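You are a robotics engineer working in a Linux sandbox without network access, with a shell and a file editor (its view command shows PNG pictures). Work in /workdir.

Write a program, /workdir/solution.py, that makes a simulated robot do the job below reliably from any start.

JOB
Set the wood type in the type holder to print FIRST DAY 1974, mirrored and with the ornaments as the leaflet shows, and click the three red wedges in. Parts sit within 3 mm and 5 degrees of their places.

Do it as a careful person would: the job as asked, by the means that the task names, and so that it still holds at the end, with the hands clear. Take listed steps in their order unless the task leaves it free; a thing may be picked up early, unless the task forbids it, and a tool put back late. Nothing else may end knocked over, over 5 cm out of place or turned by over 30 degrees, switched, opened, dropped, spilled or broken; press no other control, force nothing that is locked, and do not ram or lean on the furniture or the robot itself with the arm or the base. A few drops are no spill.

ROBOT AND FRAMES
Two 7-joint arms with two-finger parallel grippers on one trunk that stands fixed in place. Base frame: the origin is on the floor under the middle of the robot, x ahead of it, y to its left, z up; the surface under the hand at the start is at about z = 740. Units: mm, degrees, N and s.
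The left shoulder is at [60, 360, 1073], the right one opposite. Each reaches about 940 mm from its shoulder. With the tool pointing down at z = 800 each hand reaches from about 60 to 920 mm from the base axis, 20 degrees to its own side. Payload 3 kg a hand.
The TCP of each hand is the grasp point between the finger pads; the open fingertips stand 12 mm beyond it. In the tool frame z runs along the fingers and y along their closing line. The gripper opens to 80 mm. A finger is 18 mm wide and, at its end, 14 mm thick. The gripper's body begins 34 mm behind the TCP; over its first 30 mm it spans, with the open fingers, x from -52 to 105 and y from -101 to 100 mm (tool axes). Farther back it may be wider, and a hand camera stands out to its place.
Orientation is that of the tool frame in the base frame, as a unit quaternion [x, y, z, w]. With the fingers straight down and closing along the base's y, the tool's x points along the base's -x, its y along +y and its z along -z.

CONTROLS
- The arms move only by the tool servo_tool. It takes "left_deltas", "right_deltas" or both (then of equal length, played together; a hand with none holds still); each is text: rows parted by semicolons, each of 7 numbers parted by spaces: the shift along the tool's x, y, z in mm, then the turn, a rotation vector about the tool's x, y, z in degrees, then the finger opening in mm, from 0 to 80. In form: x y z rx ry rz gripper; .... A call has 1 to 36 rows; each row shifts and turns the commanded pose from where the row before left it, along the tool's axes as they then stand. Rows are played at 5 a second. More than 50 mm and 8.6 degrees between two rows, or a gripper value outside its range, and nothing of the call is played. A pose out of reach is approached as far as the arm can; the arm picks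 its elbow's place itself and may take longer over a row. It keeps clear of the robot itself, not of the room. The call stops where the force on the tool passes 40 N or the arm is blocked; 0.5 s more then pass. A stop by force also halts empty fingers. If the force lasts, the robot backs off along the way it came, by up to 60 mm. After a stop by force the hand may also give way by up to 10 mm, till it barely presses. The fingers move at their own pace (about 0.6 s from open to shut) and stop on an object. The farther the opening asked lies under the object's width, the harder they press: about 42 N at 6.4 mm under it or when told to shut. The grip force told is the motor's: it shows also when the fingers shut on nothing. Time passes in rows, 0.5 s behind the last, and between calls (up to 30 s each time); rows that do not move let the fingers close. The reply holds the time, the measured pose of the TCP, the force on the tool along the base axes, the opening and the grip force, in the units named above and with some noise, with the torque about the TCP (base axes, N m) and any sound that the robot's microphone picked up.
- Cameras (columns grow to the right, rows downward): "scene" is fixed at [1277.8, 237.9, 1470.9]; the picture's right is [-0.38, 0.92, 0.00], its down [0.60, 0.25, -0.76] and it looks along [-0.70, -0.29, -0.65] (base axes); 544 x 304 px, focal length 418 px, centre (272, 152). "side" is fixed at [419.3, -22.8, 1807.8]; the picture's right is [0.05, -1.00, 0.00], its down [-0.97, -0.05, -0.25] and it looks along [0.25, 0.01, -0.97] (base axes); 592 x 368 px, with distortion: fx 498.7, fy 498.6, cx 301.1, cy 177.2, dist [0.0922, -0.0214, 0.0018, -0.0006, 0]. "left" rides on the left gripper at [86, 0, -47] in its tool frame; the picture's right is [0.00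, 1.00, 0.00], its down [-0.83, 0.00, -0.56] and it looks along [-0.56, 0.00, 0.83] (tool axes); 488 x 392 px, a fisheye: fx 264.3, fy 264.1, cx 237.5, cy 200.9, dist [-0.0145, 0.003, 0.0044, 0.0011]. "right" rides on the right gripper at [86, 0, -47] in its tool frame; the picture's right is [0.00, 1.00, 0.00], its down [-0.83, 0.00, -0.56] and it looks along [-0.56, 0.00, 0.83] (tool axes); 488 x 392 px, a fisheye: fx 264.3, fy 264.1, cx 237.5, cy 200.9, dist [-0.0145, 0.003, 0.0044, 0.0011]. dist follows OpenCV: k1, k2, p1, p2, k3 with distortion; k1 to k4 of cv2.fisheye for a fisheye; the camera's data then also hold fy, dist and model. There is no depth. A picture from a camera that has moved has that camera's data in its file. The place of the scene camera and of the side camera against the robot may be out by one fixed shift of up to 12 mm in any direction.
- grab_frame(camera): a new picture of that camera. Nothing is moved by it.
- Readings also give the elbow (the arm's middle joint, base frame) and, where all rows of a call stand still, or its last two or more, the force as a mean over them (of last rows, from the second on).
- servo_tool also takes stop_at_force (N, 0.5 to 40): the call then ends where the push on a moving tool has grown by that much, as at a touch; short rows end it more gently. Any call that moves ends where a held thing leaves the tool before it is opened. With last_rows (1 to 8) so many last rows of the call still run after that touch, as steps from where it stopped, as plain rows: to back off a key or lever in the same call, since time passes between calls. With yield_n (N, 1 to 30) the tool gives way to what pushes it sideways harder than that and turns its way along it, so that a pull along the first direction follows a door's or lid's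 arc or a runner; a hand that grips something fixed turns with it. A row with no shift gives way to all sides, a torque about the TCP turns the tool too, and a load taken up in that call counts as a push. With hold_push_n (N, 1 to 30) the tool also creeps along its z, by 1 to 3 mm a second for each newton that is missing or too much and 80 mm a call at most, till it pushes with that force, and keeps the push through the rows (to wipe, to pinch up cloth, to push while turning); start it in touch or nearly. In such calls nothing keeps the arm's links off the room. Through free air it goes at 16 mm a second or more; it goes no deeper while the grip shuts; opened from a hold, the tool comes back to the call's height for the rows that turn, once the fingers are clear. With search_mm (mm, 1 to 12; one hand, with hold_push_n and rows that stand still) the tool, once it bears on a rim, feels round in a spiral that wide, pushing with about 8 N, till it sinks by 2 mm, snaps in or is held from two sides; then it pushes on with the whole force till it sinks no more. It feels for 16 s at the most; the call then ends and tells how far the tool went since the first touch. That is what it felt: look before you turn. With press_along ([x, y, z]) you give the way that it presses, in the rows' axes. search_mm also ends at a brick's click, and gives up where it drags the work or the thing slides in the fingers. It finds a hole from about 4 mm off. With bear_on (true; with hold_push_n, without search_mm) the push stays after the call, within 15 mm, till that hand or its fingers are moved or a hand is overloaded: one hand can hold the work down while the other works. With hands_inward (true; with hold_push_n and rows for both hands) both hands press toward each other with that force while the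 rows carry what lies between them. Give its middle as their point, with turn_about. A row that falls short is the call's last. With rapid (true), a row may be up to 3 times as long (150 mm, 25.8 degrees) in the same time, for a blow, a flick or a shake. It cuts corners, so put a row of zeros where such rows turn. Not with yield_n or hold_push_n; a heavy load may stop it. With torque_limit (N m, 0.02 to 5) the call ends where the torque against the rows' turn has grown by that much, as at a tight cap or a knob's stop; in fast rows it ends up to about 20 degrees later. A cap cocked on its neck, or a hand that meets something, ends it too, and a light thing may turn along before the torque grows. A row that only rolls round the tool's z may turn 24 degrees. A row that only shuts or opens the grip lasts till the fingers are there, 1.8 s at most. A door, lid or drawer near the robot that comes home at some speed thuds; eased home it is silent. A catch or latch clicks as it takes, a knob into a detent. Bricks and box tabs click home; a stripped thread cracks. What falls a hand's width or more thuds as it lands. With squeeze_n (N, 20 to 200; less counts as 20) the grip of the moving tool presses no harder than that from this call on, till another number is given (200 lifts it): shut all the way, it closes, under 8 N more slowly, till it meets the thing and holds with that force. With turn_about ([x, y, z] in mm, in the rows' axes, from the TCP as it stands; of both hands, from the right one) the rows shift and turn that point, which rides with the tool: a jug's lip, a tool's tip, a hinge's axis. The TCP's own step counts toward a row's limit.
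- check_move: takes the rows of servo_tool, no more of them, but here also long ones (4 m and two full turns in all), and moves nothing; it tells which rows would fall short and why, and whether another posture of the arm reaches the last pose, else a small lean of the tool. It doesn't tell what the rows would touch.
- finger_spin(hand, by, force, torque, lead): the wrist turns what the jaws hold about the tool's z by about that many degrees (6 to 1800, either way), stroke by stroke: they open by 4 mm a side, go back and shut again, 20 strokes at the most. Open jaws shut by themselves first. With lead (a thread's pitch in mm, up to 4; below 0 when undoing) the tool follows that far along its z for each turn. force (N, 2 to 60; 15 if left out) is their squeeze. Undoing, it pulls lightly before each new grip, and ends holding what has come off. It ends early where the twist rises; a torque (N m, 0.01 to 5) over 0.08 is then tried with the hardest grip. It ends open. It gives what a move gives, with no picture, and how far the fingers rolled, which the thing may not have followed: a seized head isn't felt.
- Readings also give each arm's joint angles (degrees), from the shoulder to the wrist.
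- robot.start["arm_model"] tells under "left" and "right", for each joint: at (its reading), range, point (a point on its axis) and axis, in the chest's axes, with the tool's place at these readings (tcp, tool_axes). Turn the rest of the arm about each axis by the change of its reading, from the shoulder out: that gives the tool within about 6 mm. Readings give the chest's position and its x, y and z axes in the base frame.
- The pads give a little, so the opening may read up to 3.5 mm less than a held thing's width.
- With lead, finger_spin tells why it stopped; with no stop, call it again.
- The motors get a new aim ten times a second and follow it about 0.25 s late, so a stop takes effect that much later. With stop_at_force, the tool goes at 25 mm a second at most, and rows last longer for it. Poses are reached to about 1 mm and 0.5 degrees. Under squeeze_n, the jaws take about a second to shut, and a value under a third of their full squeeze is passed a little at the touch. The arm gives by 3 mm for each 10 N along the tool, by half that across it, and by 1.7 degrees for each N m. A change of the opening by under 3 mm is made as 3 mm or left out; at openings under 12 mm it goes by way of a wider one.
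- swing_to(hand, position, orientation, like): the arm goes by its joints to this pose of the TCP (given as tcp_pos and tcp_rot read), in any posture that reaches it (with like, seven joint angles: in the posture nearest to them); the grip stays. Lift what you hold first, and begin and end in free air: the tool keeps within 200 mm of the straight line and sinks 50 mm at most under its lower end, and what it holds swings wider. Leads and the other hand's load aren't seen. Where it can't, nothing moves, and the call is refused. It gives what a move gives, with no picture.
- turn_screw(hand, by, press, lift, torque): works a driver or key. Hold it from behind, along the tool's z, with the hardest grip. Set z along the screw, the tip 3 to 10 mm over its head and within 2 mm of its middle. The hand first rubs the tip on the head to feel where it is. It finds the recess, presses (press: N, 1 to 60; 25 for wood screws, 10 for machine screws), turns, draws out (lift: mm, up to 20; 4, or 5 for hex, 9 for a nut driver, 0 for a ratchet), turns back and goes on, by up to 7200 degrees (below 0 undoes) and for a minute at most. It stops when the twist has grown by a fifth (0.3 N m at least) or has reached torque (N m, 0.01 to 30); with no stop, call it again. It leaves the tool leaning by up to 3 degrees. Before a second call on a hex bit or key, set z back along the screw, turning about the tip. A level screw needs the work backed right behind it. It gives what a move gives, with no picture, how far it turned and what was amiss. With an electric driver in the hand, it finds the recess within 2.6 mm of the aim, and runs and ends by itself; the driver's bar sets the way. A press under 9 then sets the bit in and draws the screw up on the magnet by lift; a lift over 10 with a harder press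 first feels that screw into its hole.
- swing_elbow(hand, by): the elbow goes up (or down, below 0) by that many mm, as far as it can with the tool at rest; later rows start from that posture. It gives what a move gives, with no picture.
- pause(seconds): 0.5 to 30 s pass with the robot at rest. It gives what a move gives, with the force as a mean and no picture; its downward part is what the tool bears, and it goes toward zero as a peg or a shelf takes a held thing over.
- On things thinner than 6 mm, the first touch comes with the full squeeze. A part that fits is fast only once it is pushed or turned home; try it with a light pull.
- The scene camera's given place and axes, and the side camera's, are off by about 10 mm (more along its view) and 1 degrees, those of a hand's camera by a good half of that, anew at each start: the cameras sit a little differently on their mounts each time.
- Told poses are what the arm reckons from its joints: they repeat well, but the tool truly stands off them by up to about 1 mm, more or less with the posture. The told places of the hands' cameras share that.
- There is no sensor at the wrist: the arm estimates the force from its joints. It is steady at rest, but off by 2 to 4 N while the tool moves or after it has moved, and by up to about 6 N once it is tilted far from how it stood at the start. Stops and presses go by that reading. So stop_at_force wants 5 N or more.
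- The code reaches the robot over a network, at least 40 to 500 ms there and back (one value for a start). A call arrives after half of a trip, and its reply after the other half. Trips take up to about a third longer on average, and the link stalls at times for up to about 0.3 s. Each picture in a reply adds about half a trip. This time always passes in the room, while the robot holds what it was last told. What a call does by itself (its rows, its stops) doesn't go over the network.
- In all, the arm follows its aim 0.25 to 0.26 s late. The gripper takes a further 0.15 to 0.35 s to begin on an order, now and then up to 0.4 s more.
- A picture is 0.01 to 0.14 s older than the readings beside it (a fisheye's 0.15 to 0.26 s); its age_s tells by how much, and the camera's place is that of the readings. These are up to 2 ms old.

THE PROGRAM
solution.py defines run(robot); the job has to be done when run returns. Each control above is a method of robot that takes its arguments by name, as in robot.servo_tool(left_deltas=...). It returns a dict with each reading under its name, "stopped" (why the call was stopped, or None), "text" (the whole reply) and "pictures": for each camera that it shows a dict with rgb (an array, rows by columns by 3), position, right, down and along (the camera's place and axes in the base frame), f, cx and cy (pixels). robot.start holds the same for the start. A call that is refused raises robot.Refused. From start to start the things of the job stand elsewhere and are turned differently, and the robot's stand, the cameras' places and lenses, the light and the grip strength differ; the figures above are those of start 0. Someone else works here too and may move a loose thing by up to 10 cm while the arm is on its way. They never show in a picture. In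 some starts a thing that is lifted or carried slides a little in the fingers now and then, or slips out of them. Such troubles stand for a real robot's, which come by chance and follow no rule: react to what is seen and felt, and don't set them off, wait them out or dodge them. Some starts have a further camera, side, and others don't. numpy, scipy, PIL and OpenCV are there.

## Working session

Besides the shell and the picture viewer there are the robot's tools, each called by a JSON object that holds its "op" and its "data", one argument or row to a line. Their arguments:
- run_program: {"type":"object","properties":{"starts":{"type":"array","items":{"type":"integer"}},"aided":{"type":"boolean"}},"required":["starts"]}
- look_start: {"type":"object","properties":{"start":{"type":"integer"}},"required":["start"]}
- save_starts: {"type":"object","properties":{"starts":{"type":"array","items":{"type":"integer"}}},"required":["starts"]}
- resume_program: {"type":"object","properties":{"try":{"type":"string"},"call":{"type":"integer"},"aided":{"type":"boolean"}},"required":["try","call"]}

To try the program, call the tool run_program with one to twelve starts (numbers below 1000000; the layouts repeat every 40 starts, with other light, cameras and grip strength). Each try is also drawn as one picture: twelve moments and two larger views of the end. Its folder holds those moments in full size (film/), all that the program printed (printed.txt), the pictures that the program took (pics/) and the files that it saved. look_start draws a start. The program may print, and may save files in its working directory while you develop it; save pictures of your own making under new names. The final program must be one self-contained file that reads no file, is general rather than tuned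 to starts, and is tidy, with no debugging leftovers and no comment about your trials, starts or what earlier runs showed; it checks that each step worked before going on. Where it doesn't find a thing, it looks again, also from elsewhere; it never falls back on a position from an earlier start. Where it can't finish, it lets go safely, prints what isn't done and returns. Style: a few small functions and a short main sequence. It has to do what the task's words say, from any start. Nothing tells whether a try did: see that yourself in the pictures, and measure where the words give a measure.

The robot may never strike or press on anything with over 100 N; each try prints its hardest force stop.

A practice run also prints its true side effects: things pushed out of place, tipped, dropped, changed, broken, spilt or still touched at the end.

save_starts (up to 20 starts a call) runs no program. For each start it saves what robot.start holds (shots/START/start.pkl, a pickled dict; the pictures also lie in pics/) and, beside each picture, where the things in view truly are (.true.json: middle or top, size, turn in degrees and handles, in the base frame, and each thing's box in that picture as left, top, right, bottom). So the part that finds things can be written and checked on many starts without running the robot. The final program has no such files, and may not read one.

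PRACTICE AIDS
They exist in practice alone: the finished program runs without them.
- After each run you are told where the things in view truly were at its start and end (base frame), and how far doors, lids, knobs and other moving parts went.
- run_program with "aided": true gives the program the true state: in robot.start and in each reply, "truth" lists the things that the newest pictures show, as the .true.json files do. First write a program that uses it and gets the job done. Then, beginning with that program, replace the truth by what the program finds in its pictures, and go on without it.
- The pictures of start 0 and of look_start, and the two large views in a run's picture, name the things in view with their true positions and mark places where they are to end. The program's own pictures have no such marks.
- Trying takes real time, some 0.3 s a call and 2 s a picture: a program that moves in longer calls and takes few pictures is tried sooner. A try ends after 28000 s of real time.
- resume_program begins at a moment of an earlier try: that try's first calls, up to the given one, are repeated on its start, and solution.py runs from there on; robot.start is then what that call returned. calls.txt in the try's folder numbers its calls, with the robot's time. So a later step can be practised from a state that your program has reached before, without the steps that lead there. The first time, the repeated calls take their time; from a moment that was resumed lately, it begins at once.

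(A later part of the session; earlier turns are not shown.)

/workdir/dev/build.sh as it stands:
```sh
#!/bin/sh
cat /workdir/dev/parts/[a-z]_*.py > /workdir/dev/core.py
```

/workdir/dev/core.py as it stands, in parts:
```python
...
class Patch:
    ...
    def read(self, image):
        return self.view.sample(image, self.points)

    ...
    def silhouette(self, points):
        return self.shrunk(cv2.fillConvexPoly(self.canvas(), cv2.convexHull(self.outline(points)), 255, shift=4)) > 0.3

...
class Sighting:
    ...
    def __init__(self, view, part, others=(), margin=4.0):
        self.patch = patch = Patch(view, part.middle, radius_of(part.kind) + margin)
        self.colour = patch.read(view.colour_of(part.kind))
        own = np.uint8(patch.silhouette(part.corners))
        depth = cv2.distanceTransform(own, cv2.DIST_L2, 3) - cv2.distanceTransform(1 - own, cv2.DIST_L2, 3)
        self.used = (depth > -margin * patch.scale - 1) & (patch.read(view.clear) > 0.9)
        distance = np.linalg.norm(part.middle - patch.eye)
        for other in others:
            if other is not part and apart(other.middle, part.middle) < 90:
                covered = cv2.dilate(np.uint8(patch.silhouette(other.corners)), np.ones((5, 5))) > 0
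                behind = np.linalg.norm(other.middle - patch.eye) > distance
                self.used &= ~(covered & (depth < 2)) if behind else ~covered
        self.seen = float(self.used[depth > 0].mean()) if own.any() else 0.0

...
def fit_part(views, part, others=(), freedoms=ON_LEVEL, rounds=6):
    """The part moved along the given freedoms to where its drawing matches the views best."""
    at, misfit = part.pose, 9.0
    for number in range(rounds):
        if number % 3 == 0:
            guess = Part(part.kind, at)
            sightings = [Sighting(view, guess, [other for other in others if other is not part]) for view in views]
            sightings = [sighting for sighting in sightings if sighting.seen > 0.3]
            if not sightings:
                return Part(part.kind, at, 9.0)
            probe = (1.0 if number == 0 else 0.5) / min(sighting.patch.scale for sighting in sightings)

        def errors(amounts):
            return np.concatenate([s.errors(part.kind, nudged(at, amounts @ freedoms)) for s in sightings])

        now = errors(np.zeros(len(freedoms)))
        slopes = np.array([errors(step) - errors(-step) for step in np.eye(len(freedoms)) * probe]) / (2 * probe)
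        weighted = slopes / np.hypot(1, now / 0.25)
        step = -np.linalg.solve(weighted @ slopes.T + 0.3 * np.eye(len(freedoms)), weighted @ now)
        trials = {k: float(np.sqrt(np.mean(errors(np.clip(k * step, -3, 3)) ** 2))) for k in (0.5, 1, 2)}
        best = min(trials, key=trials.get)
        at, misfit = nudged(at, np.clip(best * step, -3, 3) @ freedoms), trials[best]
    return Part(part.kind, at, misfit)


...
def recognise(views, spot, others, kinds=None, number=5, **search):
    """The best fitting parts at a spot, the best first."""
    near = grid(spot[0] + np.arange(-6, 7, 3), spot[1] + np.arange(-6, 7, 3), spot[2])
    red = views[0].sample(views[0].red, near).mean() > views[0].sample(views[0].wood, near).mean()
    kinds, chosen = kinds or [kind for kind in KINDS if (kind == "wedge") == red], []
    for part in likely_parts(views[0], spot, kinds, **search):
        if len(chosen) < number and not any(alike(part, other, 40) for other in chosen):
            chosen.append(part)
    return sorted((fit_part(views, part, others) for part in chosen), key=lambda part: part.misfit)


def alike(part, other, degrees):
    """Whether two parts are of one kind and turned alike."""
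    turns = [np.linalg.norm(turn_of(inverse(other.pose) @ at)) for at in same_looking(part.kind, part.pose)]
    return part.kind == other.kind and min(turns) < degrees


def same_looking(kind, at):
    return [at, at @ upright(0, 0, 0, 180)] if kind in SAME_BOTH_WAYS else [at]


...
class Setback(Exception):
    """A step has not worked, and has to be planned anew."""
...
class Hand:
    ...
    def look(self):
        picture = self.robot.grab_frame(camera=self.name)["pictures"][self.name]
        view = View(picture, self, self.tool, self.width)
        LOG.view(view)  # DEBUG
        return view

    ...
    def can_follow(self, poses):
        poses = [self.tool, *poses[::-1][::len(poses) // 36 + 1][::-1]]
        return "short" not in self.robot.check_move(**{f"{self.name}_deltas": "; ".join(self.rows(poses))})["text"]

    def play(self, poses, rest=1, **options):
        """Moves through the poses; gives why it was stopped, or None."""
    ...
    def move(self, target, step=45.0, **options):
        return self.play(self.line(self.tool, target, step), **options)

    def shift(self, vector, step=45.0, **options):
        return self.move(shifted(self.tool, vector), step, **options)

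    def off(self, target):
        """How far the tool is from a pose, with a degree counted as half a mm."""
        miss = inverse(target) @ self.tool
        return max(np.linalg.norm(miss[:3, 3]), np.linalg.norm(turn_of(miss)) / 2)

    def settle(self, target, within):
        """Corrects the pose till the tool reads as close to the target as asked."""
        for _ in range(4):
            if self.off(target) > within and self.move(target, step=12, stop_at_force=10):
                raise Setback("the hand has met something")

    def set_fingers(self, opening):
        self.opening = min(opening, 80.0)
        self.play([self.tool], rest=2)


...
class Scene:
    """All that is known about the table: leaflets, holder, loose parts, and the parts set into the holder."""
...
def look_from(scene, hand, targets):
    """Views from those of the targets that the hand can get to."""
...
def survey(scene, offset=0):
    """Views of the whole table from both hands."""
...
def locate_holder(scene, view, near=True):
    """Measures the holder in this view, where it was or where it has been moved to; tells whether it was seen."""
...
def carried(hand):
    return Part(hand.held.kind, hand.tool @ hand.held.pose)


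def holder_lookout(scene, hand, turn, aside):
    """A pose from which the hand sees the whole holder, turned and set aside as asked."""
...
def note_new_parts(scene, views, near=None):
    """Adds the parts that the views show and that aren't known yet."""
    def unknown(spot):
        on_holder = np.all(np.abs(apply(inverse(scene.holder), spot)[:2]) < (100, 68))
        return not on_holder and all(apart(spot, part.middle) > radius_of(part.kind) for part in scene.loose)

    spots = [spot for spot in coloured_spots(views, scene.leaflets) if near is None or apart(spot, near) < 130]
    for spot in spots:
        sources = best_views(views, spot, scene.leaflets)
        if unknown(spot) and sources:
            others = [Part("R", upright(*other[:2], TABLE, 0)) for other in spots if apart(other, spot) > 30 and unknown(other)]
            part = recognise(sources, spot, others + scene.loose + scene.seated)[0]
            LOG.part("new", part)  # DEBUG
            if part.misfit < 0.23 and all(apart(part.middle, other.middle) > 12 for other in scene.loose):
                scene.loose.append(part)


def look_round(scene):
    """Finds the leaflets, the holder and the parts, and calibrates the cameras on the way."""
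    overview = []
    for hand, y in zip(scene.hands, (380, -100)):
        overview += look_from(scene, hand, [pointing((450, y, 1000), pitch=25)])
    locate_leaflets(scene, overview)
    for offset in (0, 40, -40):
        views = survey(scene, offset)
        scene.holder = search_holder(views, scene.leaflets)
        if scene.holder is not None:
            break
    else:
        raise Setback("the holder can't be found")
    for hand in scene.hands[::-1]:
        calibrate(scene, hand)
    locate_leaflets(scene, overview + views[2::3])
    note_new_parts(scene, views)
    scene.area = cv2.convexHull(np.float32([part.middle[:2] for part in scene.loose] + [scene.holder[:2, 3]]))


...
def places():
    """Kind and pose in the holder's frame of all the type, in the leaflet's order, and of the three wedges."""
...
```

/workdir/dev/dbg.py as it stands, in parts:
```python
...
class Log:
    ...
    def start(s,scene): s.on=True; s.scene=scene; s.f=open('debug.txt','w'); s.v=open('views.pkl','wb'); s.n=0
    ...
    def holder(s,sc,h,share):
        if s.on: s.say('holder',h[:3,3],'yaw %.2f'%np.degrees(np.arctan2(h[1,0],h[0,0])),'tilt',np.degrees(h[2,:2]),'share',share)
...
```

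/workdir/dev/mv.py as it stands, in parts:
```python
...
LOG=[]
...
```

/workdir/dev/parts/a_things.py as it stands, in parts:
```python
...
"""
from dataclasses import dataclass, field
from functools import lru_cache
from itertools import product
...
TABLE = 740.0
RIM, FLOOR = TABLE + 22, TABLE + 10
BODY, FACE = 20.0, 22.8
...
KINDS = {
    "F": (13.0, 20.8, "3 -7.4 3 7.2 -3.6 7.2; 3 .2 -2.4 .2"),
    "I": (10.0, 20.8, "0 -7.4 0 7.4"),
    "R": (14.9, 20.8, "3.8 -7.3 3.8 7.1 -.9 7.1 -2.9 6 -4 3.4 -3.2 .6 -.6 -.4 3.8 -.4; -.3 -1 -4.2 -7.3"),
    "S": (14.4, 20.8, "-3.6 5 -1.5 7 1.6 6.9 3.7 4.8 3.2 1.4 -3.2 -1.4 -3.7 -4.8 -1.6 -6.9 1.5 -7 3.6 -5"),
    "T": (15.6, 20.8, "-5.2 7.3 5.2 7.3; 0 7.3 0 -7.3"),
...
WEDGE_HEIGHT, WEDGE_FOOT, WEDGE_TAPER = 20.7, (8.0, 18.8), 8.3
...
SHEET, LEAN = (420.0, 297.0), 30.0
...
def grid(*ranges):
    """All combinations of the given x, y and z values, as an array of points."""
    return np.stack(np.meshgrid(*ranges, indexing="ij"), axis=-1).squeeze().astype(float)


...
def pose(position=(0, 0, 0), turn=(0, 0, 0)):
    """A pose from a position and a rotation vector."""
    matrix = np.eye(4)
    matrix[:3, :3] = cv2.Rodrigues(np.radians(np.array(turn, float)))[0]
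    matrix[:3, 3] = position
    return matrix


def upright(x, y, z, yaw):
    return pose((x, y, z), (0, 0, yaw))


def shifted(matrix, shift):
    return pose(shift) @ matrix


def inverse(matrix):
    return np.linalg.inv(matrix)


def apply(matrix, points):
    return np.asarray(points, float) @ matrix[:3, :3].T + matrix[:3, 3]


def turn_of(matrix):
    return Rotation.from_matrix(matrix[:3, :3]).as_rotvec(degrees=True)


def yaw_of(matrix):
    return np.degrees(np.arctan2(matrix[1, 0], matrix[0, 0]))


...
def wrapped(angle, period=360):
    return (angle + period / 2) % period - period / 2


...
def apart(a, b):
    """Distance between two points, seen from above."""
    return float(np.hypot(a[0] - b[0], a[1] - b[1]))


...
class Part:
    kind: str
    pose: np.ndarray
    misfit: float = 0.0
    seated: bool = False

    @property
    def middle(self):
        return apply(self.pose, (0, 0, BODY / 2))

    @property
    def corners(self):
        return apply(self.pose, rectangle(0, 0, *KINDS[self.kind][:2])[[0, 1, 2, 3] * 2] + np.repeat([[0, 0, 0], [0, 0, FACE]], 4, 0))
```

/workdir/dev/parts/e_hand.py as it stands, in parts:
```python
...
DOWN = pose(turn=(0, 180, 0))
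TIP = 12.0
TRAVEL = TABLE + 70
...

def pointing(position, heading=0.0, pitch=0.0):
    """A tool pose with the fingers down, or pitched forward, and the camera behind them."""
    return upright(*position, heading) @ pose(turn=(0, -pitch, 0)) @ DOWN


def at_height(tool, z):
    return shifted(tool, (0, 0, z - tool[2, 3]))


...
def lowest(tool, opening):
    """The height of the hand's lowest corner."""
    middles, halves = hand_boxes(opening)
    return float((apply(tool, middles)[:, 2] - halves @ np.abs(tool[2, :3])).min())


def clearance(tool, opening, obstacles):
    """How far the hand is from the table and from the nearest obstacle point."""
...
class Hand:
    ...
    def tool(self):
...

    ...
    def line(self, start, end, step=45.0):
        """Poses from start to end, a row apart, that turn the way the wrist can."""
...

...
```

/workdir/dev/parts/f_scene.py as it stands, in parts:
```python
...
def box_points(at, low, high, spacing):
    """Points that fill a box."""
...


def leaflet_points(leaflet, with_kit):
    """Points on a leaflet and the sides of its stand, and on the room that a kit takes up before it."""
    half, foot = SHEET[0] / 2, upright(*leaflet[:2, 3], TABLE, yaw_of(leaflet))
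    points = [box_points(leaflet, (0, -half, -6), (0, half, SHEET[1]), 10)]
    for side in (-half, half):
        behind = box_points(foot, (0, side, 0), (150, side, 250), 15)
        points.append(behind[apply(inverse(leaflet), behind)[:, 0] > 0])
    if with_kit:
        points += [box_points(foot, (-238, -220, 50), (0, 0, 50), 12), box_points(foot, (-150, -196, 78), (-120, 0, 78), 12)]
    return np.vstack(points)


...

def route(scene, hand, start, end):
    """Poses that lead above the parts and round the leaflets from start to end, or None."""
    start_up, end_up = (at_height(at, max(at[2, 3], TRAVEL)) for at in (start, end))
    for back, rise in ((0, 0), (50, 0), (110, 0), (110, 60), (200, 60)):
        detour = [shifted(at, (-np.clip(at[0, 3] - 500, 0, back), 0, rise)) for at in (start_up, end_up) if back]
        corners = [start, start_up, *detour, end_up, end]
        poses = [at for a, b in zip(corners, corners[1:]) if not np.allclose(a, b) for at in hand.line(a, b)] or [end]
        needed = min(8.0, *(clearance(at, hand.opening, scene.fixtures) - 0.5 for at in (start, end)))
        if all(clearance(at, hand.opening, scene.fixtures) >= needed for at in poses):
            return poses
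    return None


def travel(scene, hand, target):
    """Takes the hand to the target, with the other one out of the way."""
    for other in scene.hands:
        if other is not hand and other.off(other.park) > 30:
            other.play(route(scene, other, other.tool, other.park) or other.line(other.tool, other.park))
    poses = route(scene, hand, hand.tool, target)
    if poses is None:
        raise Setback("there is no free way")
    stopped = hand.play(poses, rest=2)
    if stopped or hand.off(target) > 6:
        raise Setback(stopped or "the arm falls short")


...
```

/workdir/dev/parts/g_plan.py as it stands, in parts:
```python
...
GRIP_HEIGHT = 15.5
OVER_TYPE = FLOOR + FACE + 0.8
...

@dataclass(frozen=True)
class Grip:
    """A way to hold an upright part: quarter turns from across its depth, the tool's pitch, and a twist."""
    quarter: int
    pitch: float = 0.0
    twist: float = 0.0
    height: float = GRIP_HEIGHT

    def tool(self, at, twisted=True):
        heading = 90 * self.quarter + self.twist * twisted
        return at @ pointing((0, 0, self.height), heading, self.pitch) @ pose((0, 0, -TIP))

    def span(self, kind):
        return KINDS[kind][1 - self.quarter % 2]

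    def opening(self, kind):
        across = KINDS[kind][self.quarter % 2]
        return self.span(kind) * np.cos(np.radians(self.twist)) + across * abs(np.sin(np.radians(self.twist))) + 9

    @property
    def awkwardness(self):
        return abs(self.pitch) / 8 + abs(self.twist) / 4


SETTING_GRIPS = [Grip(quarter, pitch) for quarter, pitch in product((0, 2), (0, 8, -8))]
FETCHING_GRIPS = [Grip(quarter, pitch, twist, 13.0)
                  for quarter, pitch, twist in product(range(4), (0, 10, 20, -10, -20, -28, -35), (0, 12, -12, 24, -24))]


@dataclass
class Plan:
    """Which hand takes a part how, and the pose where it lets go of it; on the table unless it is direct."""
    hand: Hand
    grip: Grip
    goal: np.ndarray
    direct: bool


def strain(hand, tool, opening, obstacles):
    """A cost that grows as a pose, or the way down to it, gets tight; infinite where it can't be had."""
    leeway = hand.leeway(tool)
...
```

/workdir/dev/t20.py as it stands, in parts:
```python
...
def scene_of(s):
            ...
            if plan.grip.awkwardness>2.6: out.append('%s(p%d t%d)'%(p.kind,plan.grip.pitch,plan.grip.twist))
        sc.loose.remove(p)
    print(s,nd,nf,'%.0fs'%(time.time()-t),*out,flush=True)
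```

View /workdir/view/a.png

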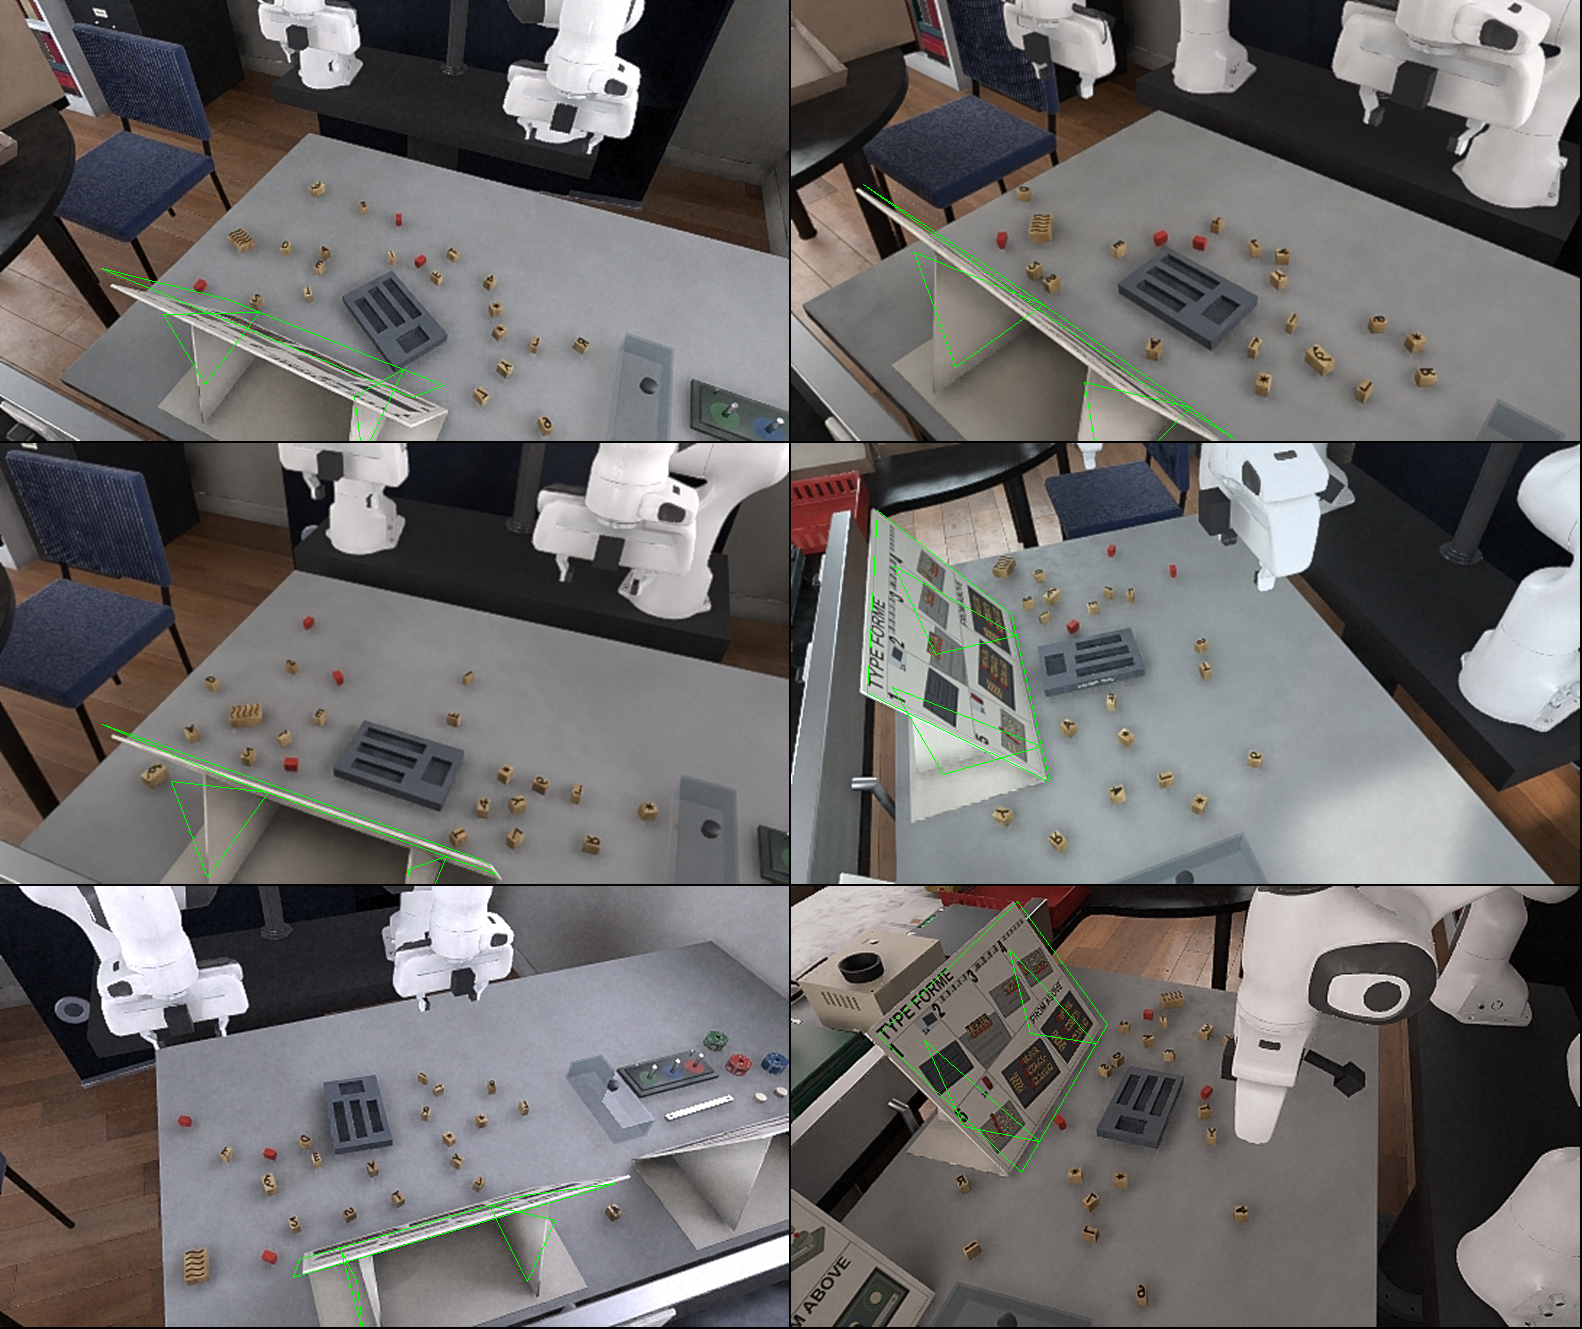

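```bash
cd /workdir/dev; python3 - <<'E'
s=open('parts/f_scene.py').read()
s=s.replace("    for side in (-half, half):\n        behind = box_points(foot, (0, side, 0), (150, side, 250), 15)","    for side in (-140, 140):\n        behind = box_points(foot, (0, side, 0), (170, side, 250), 15)")
s=s.replace("(0, half, SHEET[1]), 10)]","(0, half, SHEET[1]), 8)]")
old=s[s.index("def route("):s.index("def travel(")]
new='''def route(scene, hand, start, end):
    """Poses that lead above the parts and round the leaflets from start to end, or None."""
    start_up, end_up = (at_height(at, max(at[2, 3], TRAVEL)) for at in (start, end))
    needed = min(6.0, *(clearance(at, hand.opening, scene.fixtures) - 1 for at in (start, start_up, end_up, end)))
    exits = [(0, 0, 0), (-60, 0, 0), (-130, 0, 0), (-110, 70, 0), (-110, -70, 0), (-220, 0, 40)]
    for out, into in sorted(product(exits, exits), key=lambda pair: np.abs(pair).sum()):
        corners = [start, start_up, shifted(start_up, out), shifted(end_up, into), end_up, end]
        legs = [(a, b) for a, b in zip(corners, corners[1:]) if not np.allclose(a, b)]
        fine = (at for a, b in legs for at in hand.line(a, b, 15))
        if min(at[0, 3] for at in corners) > 330 and all(clearance(at, hand.opening, scene.fixtures) >= needed for at in fine):
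            return [at for a, b in legs for at in hand.line(a, b)] or [end]
    return None


'''
s=s.replace(old,new)
open('parts/f_scene.py','w').write(s)
s=open('parts/e_hand.py').read()
s=s.replace('''def pointing(position, heading=0.0, pitch=0.0):
    """A tool pose with the fingers down, or pitched forward, and the camera behind them."""
    return upright(*position, heading) @ pose(turn=(0, -pitch, 0)) @ DOWN''','''def pointing(position, heading=0.0, pitch=0.0, roll=0.0):
    """A tool pose with the fingers down, or pitched forward and rolled leftward, and the camera behind them."""
    return upright(*position, heading) @ pose(turn=(roll, 0, 0)) @ pose(turn=(0, -pitch, 0)) @ DOWN''')
open('parts/e_hand.py','w').write(s)
s=open('parts/g_plan.py').read()
s=s[:s.index("@dataclass(frozen=True)")]+'''@dataclass(frozen=True)
class Grip:
    """A way to hold an upright part: the tool's heading, pitch and roll against it, and the fingertips' height."""
    heading: float
    pitch: float = 0.0
    roll: float = 0.0
    height: float = GRIP_HEIGHT

    @cached_property
    def hold(self):
        """The tool's pose in the part's frame."""
        return pointing((0, 0, self.height), self.heading, self.pitch, self.roll) @ pose((0, 0, -TIP))

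    @property
    def awkwardness(self):
        return abs(self.pitch) / 8 + abs(wrapped(self.heading, 90)) / 5 + abs(self.roll) / 3


SETTING_GRIPS = [Grip(heading, pitch) for heading, pitch in product((0, 180), (0, 8, -8))]
FETCHING_GRIPS = sorted((Grip(*angles, 13.0) for angles in product(range(0, 360, 9), (0, 10, 20, -10, -20, -28, -35, -42), (0, 9, -9, 18, -18))),
                        key=lambda grip: grip.awkwardness)


def span(kind, hold):
    """The room that a part takes between the fingers."""
    return float(np.abs(hold[:3, 1]) @ (*KINDS[kind][:2], BODY / 2))


def opening_for(kind, hold):
    return min(span(kind, hold) + 9, 80.0)


def strain(hand, tool, opening, obstacles):
    """A cost that grows as a pose, or the way down to it, gets tight; infinite where it can't be had."""
    leeway = hand.leeway(tool)
    if leeway < 0:
        return np.inf
    room = min(clearance(at, opening, obstacles) for at in (tool, at_height(tool, max(TRAVEL, tool[2, 3]))))
    return np.inf if room < 1.5 else 10 / room + 20 / (leeway + 6)


def release_pose(seat, opening):
    """The tool's pose above a part's seat where the fingers stay clear of the type round it."""
    return shifted(seat, (0, 0, max(OVER_TYPE - lowest(seat, opening), 0.5)))


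def best_seat(scene, hand, place, hold):
    """The cost of setting a part, held like this, into its place, and its pose there in the holder's frame."""
    opening = opening_for(place.kind, hold)
    costs = [(strain(hand, release_pose(scene.holder @ seat @ hold, opening), opening, scene.fixtures), seat)
             for seat in same_looking(place.kind, place.pose)]
    return min(costs, key=lambda cost: cost[0])


def settings(scene, place):
    """Cost, hand and grip of each way to set a part into this place."""
    options = [(best_seat(scene, hand, place, grip.hold)[0] + 3 * grip.awkwardness, hand, grip) for hand, grip in product(scene.hands, SETTING_GRIPS)]
    return [option for option in options if option[0] < np.inf]


def takings(options, part, obstacles):
    """Those of the options with which the part can be taken up, with that cost added, the easiest first."""
    costs = [(cost + strain(hand, part.pose @ grip.hold, opening_for(part.kind, grip.hold), obstacles), hand, grip) for cost, hand, grip in options]
    return sorted((option for option in costs if option[0] < np.inf), key=lambda option: option[0])


def ways_to_take(scene, part, place):
    """Hands and grips for a part, the best first: those that can set it, then those that can only fetch it."""
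    obstacles = scene.obstacles(without=part)
    near = obstacles[np.linalg.norm(obstacles - part.middle, axis=1) < 300]
    yield from takings(settings(scene, place), part, near)
    for first in range(0, len(FETCHING_GRIPS), 200):
        options = [(grip.awkwardness, hand, grip) for hand, grip in product(scene.hands, FETCHING_GRIPS[first:first + 200])]
        yield from takings(options, part, near)[:10]


def free_spots(scene, obstacles):
    """Places among the parts with plenty of room, the handiest for both hands first."""
    spots = [spot for spot in grid(np.arange(400, 800, 20), np.arange(-300, 400, 20), TABLE).reshape(-1, 3)
             if cv2.pointPolygonTest(scene.area, (spot[0], spot[1]), True) > -40]
    room = KDTree(obstacles[:, :2]).query(np.array(spots)[:, :2])[0]
    costs = [apart(spot, (560, scene.holder[1, 3] / 2)) - 6 * min(free, 70) for spot, free in zip(spots, room)]
    return [spots[n] for n in np.argsort(costs) if room[n] > 35]


def stopover(scene, hand, place, hold):
    """A pose on the table for a part that is held like this, from which it can be taken on to its place; or None."""
    options, obstacles = settings(scene, place), scene.obstacles()
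    for spot in free_spots(scene, obstacles)[:90:3]:
        near, tries = obstacles[np.linalg.norm(obstacles - spot, axis=1) < 300], []
        for yaw in range(0, 360, 20):
            part = Part(place.kind, upright(*spot, yaw))
            cost = strain(hand, part.pose @ hold, opening_for(place.kind, hold), near)
            tries += [(cost + onward[0], yaw) for onward in takings(options, part, near)[:1]] if cost < np.inf else []
        if tries:
            return upright(*spot, min(tries)[1])
    return None


'''
open('parts/g_plan.py','w').write(s)
s=open('parts/a_things.py').read()
s=s.replace("from functools import lru_cache","from functools import cached_property, lru_cache").replace("dataclass, field","dataclass")
open('parts/a_things.py','w').write(s)
s=open('t20.py').read()
old=s[s.index("        p=c[0]"):s.index("        sc.loose.remove")]
new='''        p=c[0]; plan=None
        for c_,h,g in ways_to_take(sc,p,pl):
            h.opening=opening_for(p.kind,g.hold)
            if route(sc,h,h.park,p.pose@g.hold): plan=g; break
        if plan is None: out.append('NOPICK:%s%s yaw %d dleaf %s'%(p.kind,p.middle[:2],yaw_of(p.pose),p.middle[:2]-sc.leaflets[0][:2,3]))
        elif g in SETTING_GRIPS: nd+=1
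        else:
            nf+=1; T=p.pose@g.hold
            if stopover(sc,h,pl,g.hold) is None: out.append('NOSTOP')
            if g.awkwardness>2.6: out.append('%s(p%d t%d r%d c%.0f l%.0f)'%(p.kind,g.pitch,wrapped(g.heading,90),g.roll,clearance(T,h.opening,sc.fixtures),h.leeway(T)))
'''
s=s.replace(old,new).replace("print(s,nd,nf,'%.0fs'%(time.time()-t),*out,flush=True)","out and print(s,nd,nf,'%.0fs'%(time.time()-t),*out,flush=True)")
open('t20.py','w').write(s)
E
sh build.sh; python3 t20.py
```

```text
0 11 4 1s T(p10 t18 r0 c11 l49)
2 13 1 1s NOPICK:Y[898. 292.] yaw 46 dleaf [ 68.46 254.08]
3 10 5 1s I(p-28 t9 r0 c5 l3)
4 13 2 1s 7(p-28 t0 r0 c9 l41)
5 11 4 1s 1(p20 t9 r0 c10 l25) 9(p-28 t0 r0 c9 l11)
6 13 2 1s 1(p10 t9 r0 c5 l42)
14 10 5 1s star(p-28 t0 r0 c3 l102)
16 11 3 1s NOPICK:F[ 919. -168.] yaw 40 dleaf [  89.05 -244.95]
17 10 5 1s Y(p0 t0 r9 c8 l5)
21 10 5 1s I(p-28 t0 r0 c9 l29) horn(p-28 t-18 r0 c9 l2)
23 11 4 1s 7(p-28 t0 r0 c7 l60)
24 11 4 1s S(p-28 t0 r0 c8 l47) 4(p20 t9 r0 c10 l105)
26 12 3 1s S(p20 t0 r-9 c6 l13)
27 11 4 1s S(p-28 t0 r0 c9 l12)
28 12 2 1s 7(p-28 t0 r0 c6 l68) NOPICK:4[929. 410.] yaw 98 dleaf [ 90.43 322.37]
32 12 2 1s NOPICK:R[895. 440.] yaw -132 dleaf [ 57.42 248.43]
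33 13 2 1s A(p-42 t9 r0 c7 l11)
34 12 3 1s I(p10 t18 r0 c6 l17)
36 8 7 1s A(p-28 t0 r0 c9 l16) 7(p10 t18 r0 c11 l8)
37 11 4 1s 7(p-28 t0 r0 c9 l7)
38 13 2 1s 7(p-28 t0 r0 c6 l78)
39 14 1 0s Y(p-28 t0 r0 c9 l5)
```

```bash
cd /workdir/dev; cat > t22.py <<'E'
from t20 import *
for s,k in ((2,'Y'),(16,'F'),(28,'4'),(32,'R')):
    sc=scene_of(s); p=[p for p in sc.loose if p.kind==k][0]; ob=sc.obstacles(p); ob=ob[np.linalg.norm(ob-p.middle,axis=1)<300]; res=[]
    h=sc.hands[0 if p.middle[1]>0 else 1]
    for hd,pi,ro in product(range(0,360,6),range(-54,24,6),(-24,-18,-12,-6,0,6,12,18,24)):
        g=Grip(hd,pi,ro,14.); T=p.pose@g.hold; l=h.leeway(T)
        if l>-3:
            o=opening_for(k,g.hold); c=clearance(T,o,ob)
            if c>0: res.append((min(c,l+3),c,l,hd,round(wrapped(hd+yaw_of(p.pose))),pi,ro,clearance(at_height(T,810),o,ob),clearance(T@pose((0,0,-50)),o,ob)))
    res.sort(reverse=True); print(s,k,len(res))
    for r in res[:4]+[r for r in res if abs(r[6])<=12][:3]: print('   ',np.array(r).round(1))
E
python3 t22.py
```

```text
2 Y 17
    [  4.4   4.6   1.4 234.  -80.   18.   12.    7.5  23.3]
    [  3.7   3.7   5.8 240.  -74.   18.   12.    6.2  21.8]
    [   2.2    2.2    0.4  210.  -104.    12.    18.     4.4   22.4]
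    [  2.1   2.1   9.7 246.  -68.   18.   12.    4.5  19.8]
    [  4.4   4.6   1.4 234.  -80.   18.   12.    7.5  23.3]
    [  3.7   3.7   5.8 240.  -74.   18.   12.    6.2  21.8]
    [  2.1   2.1   9.7 246.  -68.   18.   12.    4.5  19.8]
16 F 0
28 4 42
    [   4.6    4.6    5.9  114.  -148.   -36.     0.     0.     0. ]
    [   3.9    5.7    0.9  120.  -142.   -30.     6.     0.     0. ]
    [   3.5    3.5    3.8  114.  -148.   -30.     6.     0.     0. ]
    [   3.1    3.1    7.6  120.  -142.   -30.    12.     0.5    0. ]
    [   4.6    4.6    5.9  114.  -148.   -36.     0.     0.     0. ]
    [   3.9    5.7    0.9  120.  -142.   -30.     6.     0.     0. ]
    [   3.5    3.5    3.8  114.  -148.   -30.     6.     0.     0. ]
32 R 11
    [  3.3   3.3   3.3 300.  168.  -48.    6.    5.7  20.7]
    [  1.7   1.7   3.2 300.  168.  -42.   12.    5.4  21.6]
    [  1.4   1.4   0.3  42.  -90.   18.   18.    8.   27.3]
    [  0.8   0.8   6.5  48.  -84.   18.   18.    6.5  25.3]
    [  3.3   3.3   3.3 300.  168.  -48.    6.    5.7  20.7]
    [  1.7   1.7   3.2 300.  168.  -42.   12.    5.4  21.6]
    [  0.3   4.4  -2.7 294.  162.  -48.    0.    6.2  21.7]
```

```bash
cd /workdir/dev; python3 - <<'E'
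s=open('parts/b_view.py').read()
s=s.replace('''        own = np.uint8(patch.silhouette(part.corners))
''','''        corners = part.corners
        if part.seated:
            corners[:, 2] = np.maximum(corners[:, 2], RIM + 1)
        own = np.uint8(patch.silhouette(corners))
''')
s=s.replace('''        distance = np.linalg.norm(part.middle - patch.eye)
''','''        self.used &= (own > 0) | ~patch.silhouette(part.corners)
        distance = np.linalg.norm(part.middle - patch.eye)
''')
s=s.replace("guess = Part(part.kind, at)\n","guess = Part(part.kind, at, seated=part.seated)\n")
s=s.replace("return Part(part.kind, at, 9.0)","return Part(part.kind, at, 9.0, part.seated)").replace("return Part(part.kind, at, misfit)","return Part(part.kind, at, misfit, part.seated)")
open('parts/b_view.py','w').write(s)
E
cat > parts/h_job.py <<'E'
# ---------------------------------------------------------------- the steps of the job

GOOD_FIT = 0.23


def candidate(scene, kind):
    """The loose part that is likeliest to be of this kind; looks over the table again if there is none."""
    for offset in (40, -40, 0, None):
        found = [part for part in scene.loose if part.kind == kind]
        if found:
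            return min(found, key=lambda part: part.misfit + apart(part.middle, scene.holder[:3, 3]) / 3000)
        doubtful = [part for part in scene.loose if not part.sure and part.rivals.get(kind, 9) < part.misfit + 0.05]
        if doubtful:
            return min(doubtful, key=lambda part: part.rivals[kind] - part.misfit)
        if offset is not None:
            scene.loose = []
            note_new_parts(scene, survey(scene, offset))
    raise GiveUp(f"no {kind} can be found")


def approach(scene, part, place):
    """Takes a hand to above the part, turned for the best grip; gives that hand and the grip."""
    for _, hand, grip in ways_to_take(scene, part, place):
        tool, hand.opening = part.pose @ grip.hold, opening_for(part.kind, grip.hold)
        poses = route(scene, hand, hand.tool, tool)
        if poses and hand.can_follow(poses):
            LOG.say("approach", part.kind, hand.name, grip)  # DEBUG
            travel(scene, hand, at_height(tool, TRAVEL))
            return hand, grip
    raise GiveUp(f"the {part.kind} can't be reached")


def look_closely(scene, hand, part):
    """The part as a look from close by shows it; what else is new there is noted too."""
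    view = hand.look()
    scene.loose.remove(part)
    seen = recognise([view], part.middle, scene.loose + scene.seated)
    LOG.part("close", seen)  # DEBUG
    if seen.misfit < GOOD_FIT and all(apart(seen.middle, other.middle) > 12 for other in scene.loose):
        seen.sure = True
        scene.loose.append(seen)
    note_new_parts(scene, [view], near=part.middle)
    if seen not in scene.loose or not alike(seen, part, 20) or apart(seen.middle, part.middle) > 8:
        raise Setback(f"the {part.kind} isn't as it was seen before")
    seen.pose = min(same_looking(seen.kind, seen.pose), key=lambda at: np.linalg.norm(turn_of(inverse(part.pose) @ at)))
    return seen


def measure_hold(scene, hand, view):
    """Finds how the part sits in the fingers now."""
    axes, freedoms = view.tool[:3, :3].T, np.zeros((6, 6))
    freedoms[:3, :3], freedoms[3:, 3:] = axes, 4 * axes
    square = np.abs(hand.held.pose[1, :3]).max() > 0.995
    seen = fit_part([view], carried(hand), scene.loose + scene.seated, freedoms[[0, 1, 2, 4]] if square else freedoms)
    change = inverse(carried(hand).pose) @ seen.pose
    LOG.say("hold", seen.kind, "change", change[:3, 3], turn_of(change), "misfit", seen.misfit)  # DEBUG
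    if seen.misfit < GOOD_FIT:
        hand.held = Part(seen.kind, inverse(view.tool) @ seen.pose)
    return seen.misfit < GOOD_FIT


def take(scene, hand, part, grip):
    """Grips the part and lifts it."""
    tool = part.pose @ grip.hold
    if strain(hand, tool, hand.opening, scene.obstacles(without=part)) == np.inf:
        raise Setback("there is no room for this grip")
    hand.settle(at_height(tool, TRAVEL), 1.5)
    if hand.move(tool, step=10, stop_at_force=8):
        raise Setback("the fingers have met something")
    hand.settle(tool, 1.0)
    hand.set_fingers(0)
    if not min(KINDS[part.kind][:2]) - 4 < hand.width < span(part.kind, grip.hold) + 2:
        raise Setback("the fingers haven't got the part")
    scene.loose.remove(part)
    hand.held = Part(part.kind, inverse(shifted(tool, (0, 0, hand.tool[2, 3] - tool[2, 3]))) @ part.pose)
    if hand.move(at_height(hand.tool, TRAVEL), step=15) or not measure_hold(scene, hand, hand.look()):
        raise Setback("the part hasn't come along")


def let_go(hand):
    """Opens the fingers just enough, and lifts them off."""
    opening = opening_for(hand.held.kind, inverse(hand.held.pose))
    hand.held = None
    hand.set_fingers(opening)
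    hand.move(at_height(hand.tool, TRAVEL), step=20, rest=2)


def put_down(scene, hand, place):
    """Stands the held part on the table, where it can be taken up again to be set."""
    spot = stopover(scene, hand, place, inverse(hand.held.pose))
    if spot is None:
        raise Setback("there is no room to put the part down")
    travel(scene, hand, at_height(spot @ inverse(hand.held.pose), TRAVEL))
    measure_hold(scene, hand, hand.look())
    tool = spot @ inverse(hand.held.pose)
    if not hand.move(shifted(tool, (0, 0, 4)), step=10, stop_at_force=8):
        hand.shift((0, 0, -0.5 - (hand.tool[2, 3] - tool[2, 3])), step=1, stop_at_force=5)
    scene.loose.append(Part(hand.held.kind, spot, sure=True))
    let_go(hand)


def aim_at(scene, hand, place):
    """Brings the held part over its place; gives the tool's pose with the part seated, or None if it can't be set so."""
    for _ in range(4):
        hold = inverse(hand.held.pose)
        cost, seat = best_seat(scene, hand, place, hold)
        tool = scene.holder @ seat @ hold
        LOG.say("aim", cost, "lift", release_pose(tool, hand.width)[2, 3] - tool[2, 3])  # DEBUG
        if cost == np.inf or abs(hold[1, 1]) < 0.99 or release_pose(tool, hand.width)[2, 3] - tool[2, 3] > RIM - FLOOR - 2:
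            return None
        if hand.off(at_height(tool, TRAVEL)) < 6:
            return tool
        travel(scene, hand, at_height(tool, TRAVEL))
        view = hand.look()
        if not measure_hold(scene, hand, view):
            raise Setback("the part isn't in the fingers")
        if not locate_holder(scene, view):
            find_holder_again(scene, hand)
    return None


def find_holder_again(scene, hand):
    for turn in (0, 60, -60):
        if any(locate_holder(scene, view) for view in look_from(scene, hand, [shifted(holder_lookout(scene, hand, turn, 0), (0, 0, 60))])):
            return
    raise GiveUp("the holder can't be found")


def insert(scene, hand, tool):
    """Lowers the held part into its pocket a little way from its neighbour, and slides it up to it."""
    gap = -scene.holder[:3, 0] * {"waves": 0.0, "wedge": 0.8}.get(hand.held.kind, 2.5)
    release = release_pose(tool, hand.width)
    over = shifted(tool, gap + (0, 0, RIM - FLOOR + 2))
    hand.settle(at_height(over, TRAVEL), 1.0)
    if hand.move(over, step=5, stop_at_force=7):
        raise Setback("the part has met something above its pocket")
    hand.settle(over, 0.35)
    if hand.move(shifted(release, gap), step=1, stop_at_force=5) or hand.tool[2, 3] > release[2, 3] + 1.5:
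        hand.play([hand.tool] * 3, hold_push_n=6, search_mm=2.5)
        if hand.tool[2, 3] > release[2, 3] + 1.5:
            raise Setback("the part doesn't go into its pocket")
        hand.move(at_height(hand.tool, release[2, 3]))
    along = scene.holder[:3, 0]
    hand.shift(along * (along @ (release - hand.tool)[:3, 3]), step=1, stop_at_force=6)


def check_seat(scene, hand, place):
    """Whether the part is seen to stand in its place."""
    view = hand.look()
    scene.set.append(place)
    locate_holder(scene, view)
    *others, wanted = scene.seated
    seen = fit_part([view], wanted, others)
    miss = inverse(wanted.pose) @ seen.pose
    LOG.say("seat", place.kind, miss[:3, 3], "yaw", yaw_of(miss), "misfit", seen.misfit)  # DEBUG


def press_wedge(scene, hand, place):
    """Pushes a wedge down with the shut fingertips."""
    tool = hand.tool
    hand.set_fingers(0)
    top = scene.holder @ place.pose @ pose((-4, 0, WEDGE_HEIGHT))
    tool = shifted(tool, top[:3, 3] - apply(tool, (0, 0, TIP)))
    hand.move(at_height(tool, TRAVEL))
    hand.move(shifted(tool, (0, 0, 12)), step=10, stop_at_force=8)
    hand.move(shifted(tool, (0, 0, -3)), step=1, stop_at_force=5)
    hand.move(shifted(tool, (0, 0, -9)), step=1, stop_at_force=28)
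    hand.move(at_height(tool, TRAVEL))


def set_part(scene, place):
    """Gets a part of the right kind into the place."""
    for _ in range(12):
        hand = None
        try:
            part = candidate(scene, place.kind)
            hand, grip = approach(scene, part, place)
            part = look_closely(scene, hand, part)
            if part.kind != place.kind:
                continue
            take(scene, hand, part, grip)
            tool = aim_at(scene, hand, place) if grip in SETTING_GRIPS else None
            if tool is None:
                put_down(scene, hand, place)
                continue
            insert(scene, hand, tool)
            let_go(hand)
            check_seat(scene, hand, place)
            if place.kind == "wedge":
                press_wedge(scene, hand, place)
                scene.set.pop(); check_seat(scene, hand, place)
            return
        except Setback as setback:
            LOG.say("SETBACK", setback)  # DEBUG
            if hand and hand.held:
                raise GiveUp(str(setback))
            if hand:
                hand.set_fingers(40)
                hand.move(at_height(hand.tool, TRAVEL))
    raise GiveUp(f"the {place.kind} can't be set")


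def run(robot):
    scene = Scene(robot)
    LOG.start(scene)  # DEBUG
    try:
        look_round(scene)
        for place in places():
            set_part(scene, place)
    except (GiveUp, Setback) as trouble:
        print("Not done:", trouble)
    for hand in scene.hands:
        travel(scene, hand, hand.park)
E
python3 - <<'E'
s=open('/workdir/dev/parts/e_hand.py').read()
s=s.replace('''def pointing(''','''class GiveUp(Exception):
    """The job can't be finished."""


def pointing(''')
open('/workdir/dev/parts/e_hand.py','w').write(s)
s=open('/workdir/dev/parts/a_things.py').read()
s=s.replace("    seated: bool = False\n","    seated: bool = False\n    sure: bool = False\n    rivals: dict = field(default_factory=dict)\n").replace("import dataclass","import dataclass, field")
open('/workdir/dev/parts/a_things.py','w').write(s)
s=open('/workdir/dev/parts/d_parts.py').read()
s=s.replace('''"""The best fitting parts at a spot, the best first."""''','''"""The part that fits best at a spot, with the misfits of the kinds that come close."""''')
s=s.replace('''    return sorted((fit_part(views, part, others) for part in chosen), key=lambda part: part.misfit)
''','''    fits = sorted((fit_part(views, part, others) for part in chosen), key=lambda part: part.misfit)
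    fits[0].rivals = {part.kind: part.misfit for part in fits[::-1]}
    return fits[0]
''')
open('/workdir/dev/parts/d_parts.py','w').write(s)
s=open('/workdir/dev/parts/f_scene.py').read()
s=s.replace("others + scene.loose + scene.seated)[0]","others + scene.loose + scene.seated)")
open('/workdir/dev/parts/f_scene.py','w').write(s)
E
cat > build.sh <<'E'
#!/bin/sh
cat /workdir/dev/parts/[a-z]_*.py > /workdir/dev/core.py; cp /workdir/dev/core.py /workdir/solution.py
E
sh build.sh; python3 -c "import core"
```

```text
(no output)
```

{"op": "run_program", "data": {
  "starts": [12]
}}

```text
start 12: the program ran to its end; ended at 191 s after 109 calls; force stops 0; side effects: tf i is still touched; picture: runs/010_start12/film.png
truly, at the start (base frame, mm): type holder middle [659.0, 68.0, 751.0], turned 88.0 degrees; letter f type middle [610.0, -105.0, 752.0], turned -139.0 degrees; letter i type middle [775.0, 149.0, 752.0], turned 0.0 degrees; letter r type middle [488.0, 292.0, 752.0], turned 10.0 degrees; letter s type middle [778.0, -103.0, 752.0], turned -160.0 degrees; letter t type middle [497.0, 68.0, 752.0], turned 85.0 degrees; letter d type middle [628.0, -187.0, 752.0], turned -24.0 degrees; letter a type middle [750.0, -6.0, 752.0], turned 146.0 degrees; letter y type middle [756.0, 54.0, 752.0], turned -122.0 degrees; post horn type middle [765.0, -341.0, 752.0], turned -84.0 degrees; star type middle [689.0, 371.0, 752.0], turned -121.0 degrees; figure one type middle [723.0, -224.0, 752.0], turned -73.0 degrees; figure nine type middle [845.0, 295.0, 752.0], turned 60.0 degrees; figure seven type middle [669.0, 238.0, 752.0], turned 5.0 degrees; figure four type middle [423.0, 215.0, 752.0], turned 117.0 degrees; star type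 middle [569.0, 198.0, 752.0], turned 27.0 degrees
truly, at the end (base frame, mm): type holder middle [659.0, 68.0, 751.0], turned 88.0 degrees; letter f type middle [627.0, 109.0, 756.0], turned 92.0 degrees; letter i type middle [351.0, 502.0, 963.0], turned 0.0 degrees; letter r type middle [488.0, 292.0, 752.0], turned 10.0 degrees; letter s type middle [778.0, -103.0, 752.0], turned -160.0 degrees; letter t type middle [497.0, 68.0, 752.0], turned 85.0 degrees; letter d type middle [628.0, -187.0, 752.0], turned -24.0 degrees; letter a type middle [750.0, -6.0, 752.0], turned 146.0 degrees; letter y type middle [756.0, 54.0, 752.0], turned -122.0 degrees; post horn type middle [765.0, -341.0, 752.0], turned -84.0 degrees; star type middle [689.0, 371.0, 752.0], turned -121.0 degrees; figure one type middle [723.0, -224.0, 752.0], turned -73.0 degrees; figure nine type middle [845.0, 295.0, 752.0], turned 60.0 degrees; figure seven type middle [669.0, 238.0, 752.0], turned 5.0 degrees; figure four type middle [423.0, 215.0, 752.0], turned 117.0 degrees; star type middle [569.0, 198.0, 752.0], turned 27.0 degrees
Not done: the part isn't in the fingers
```

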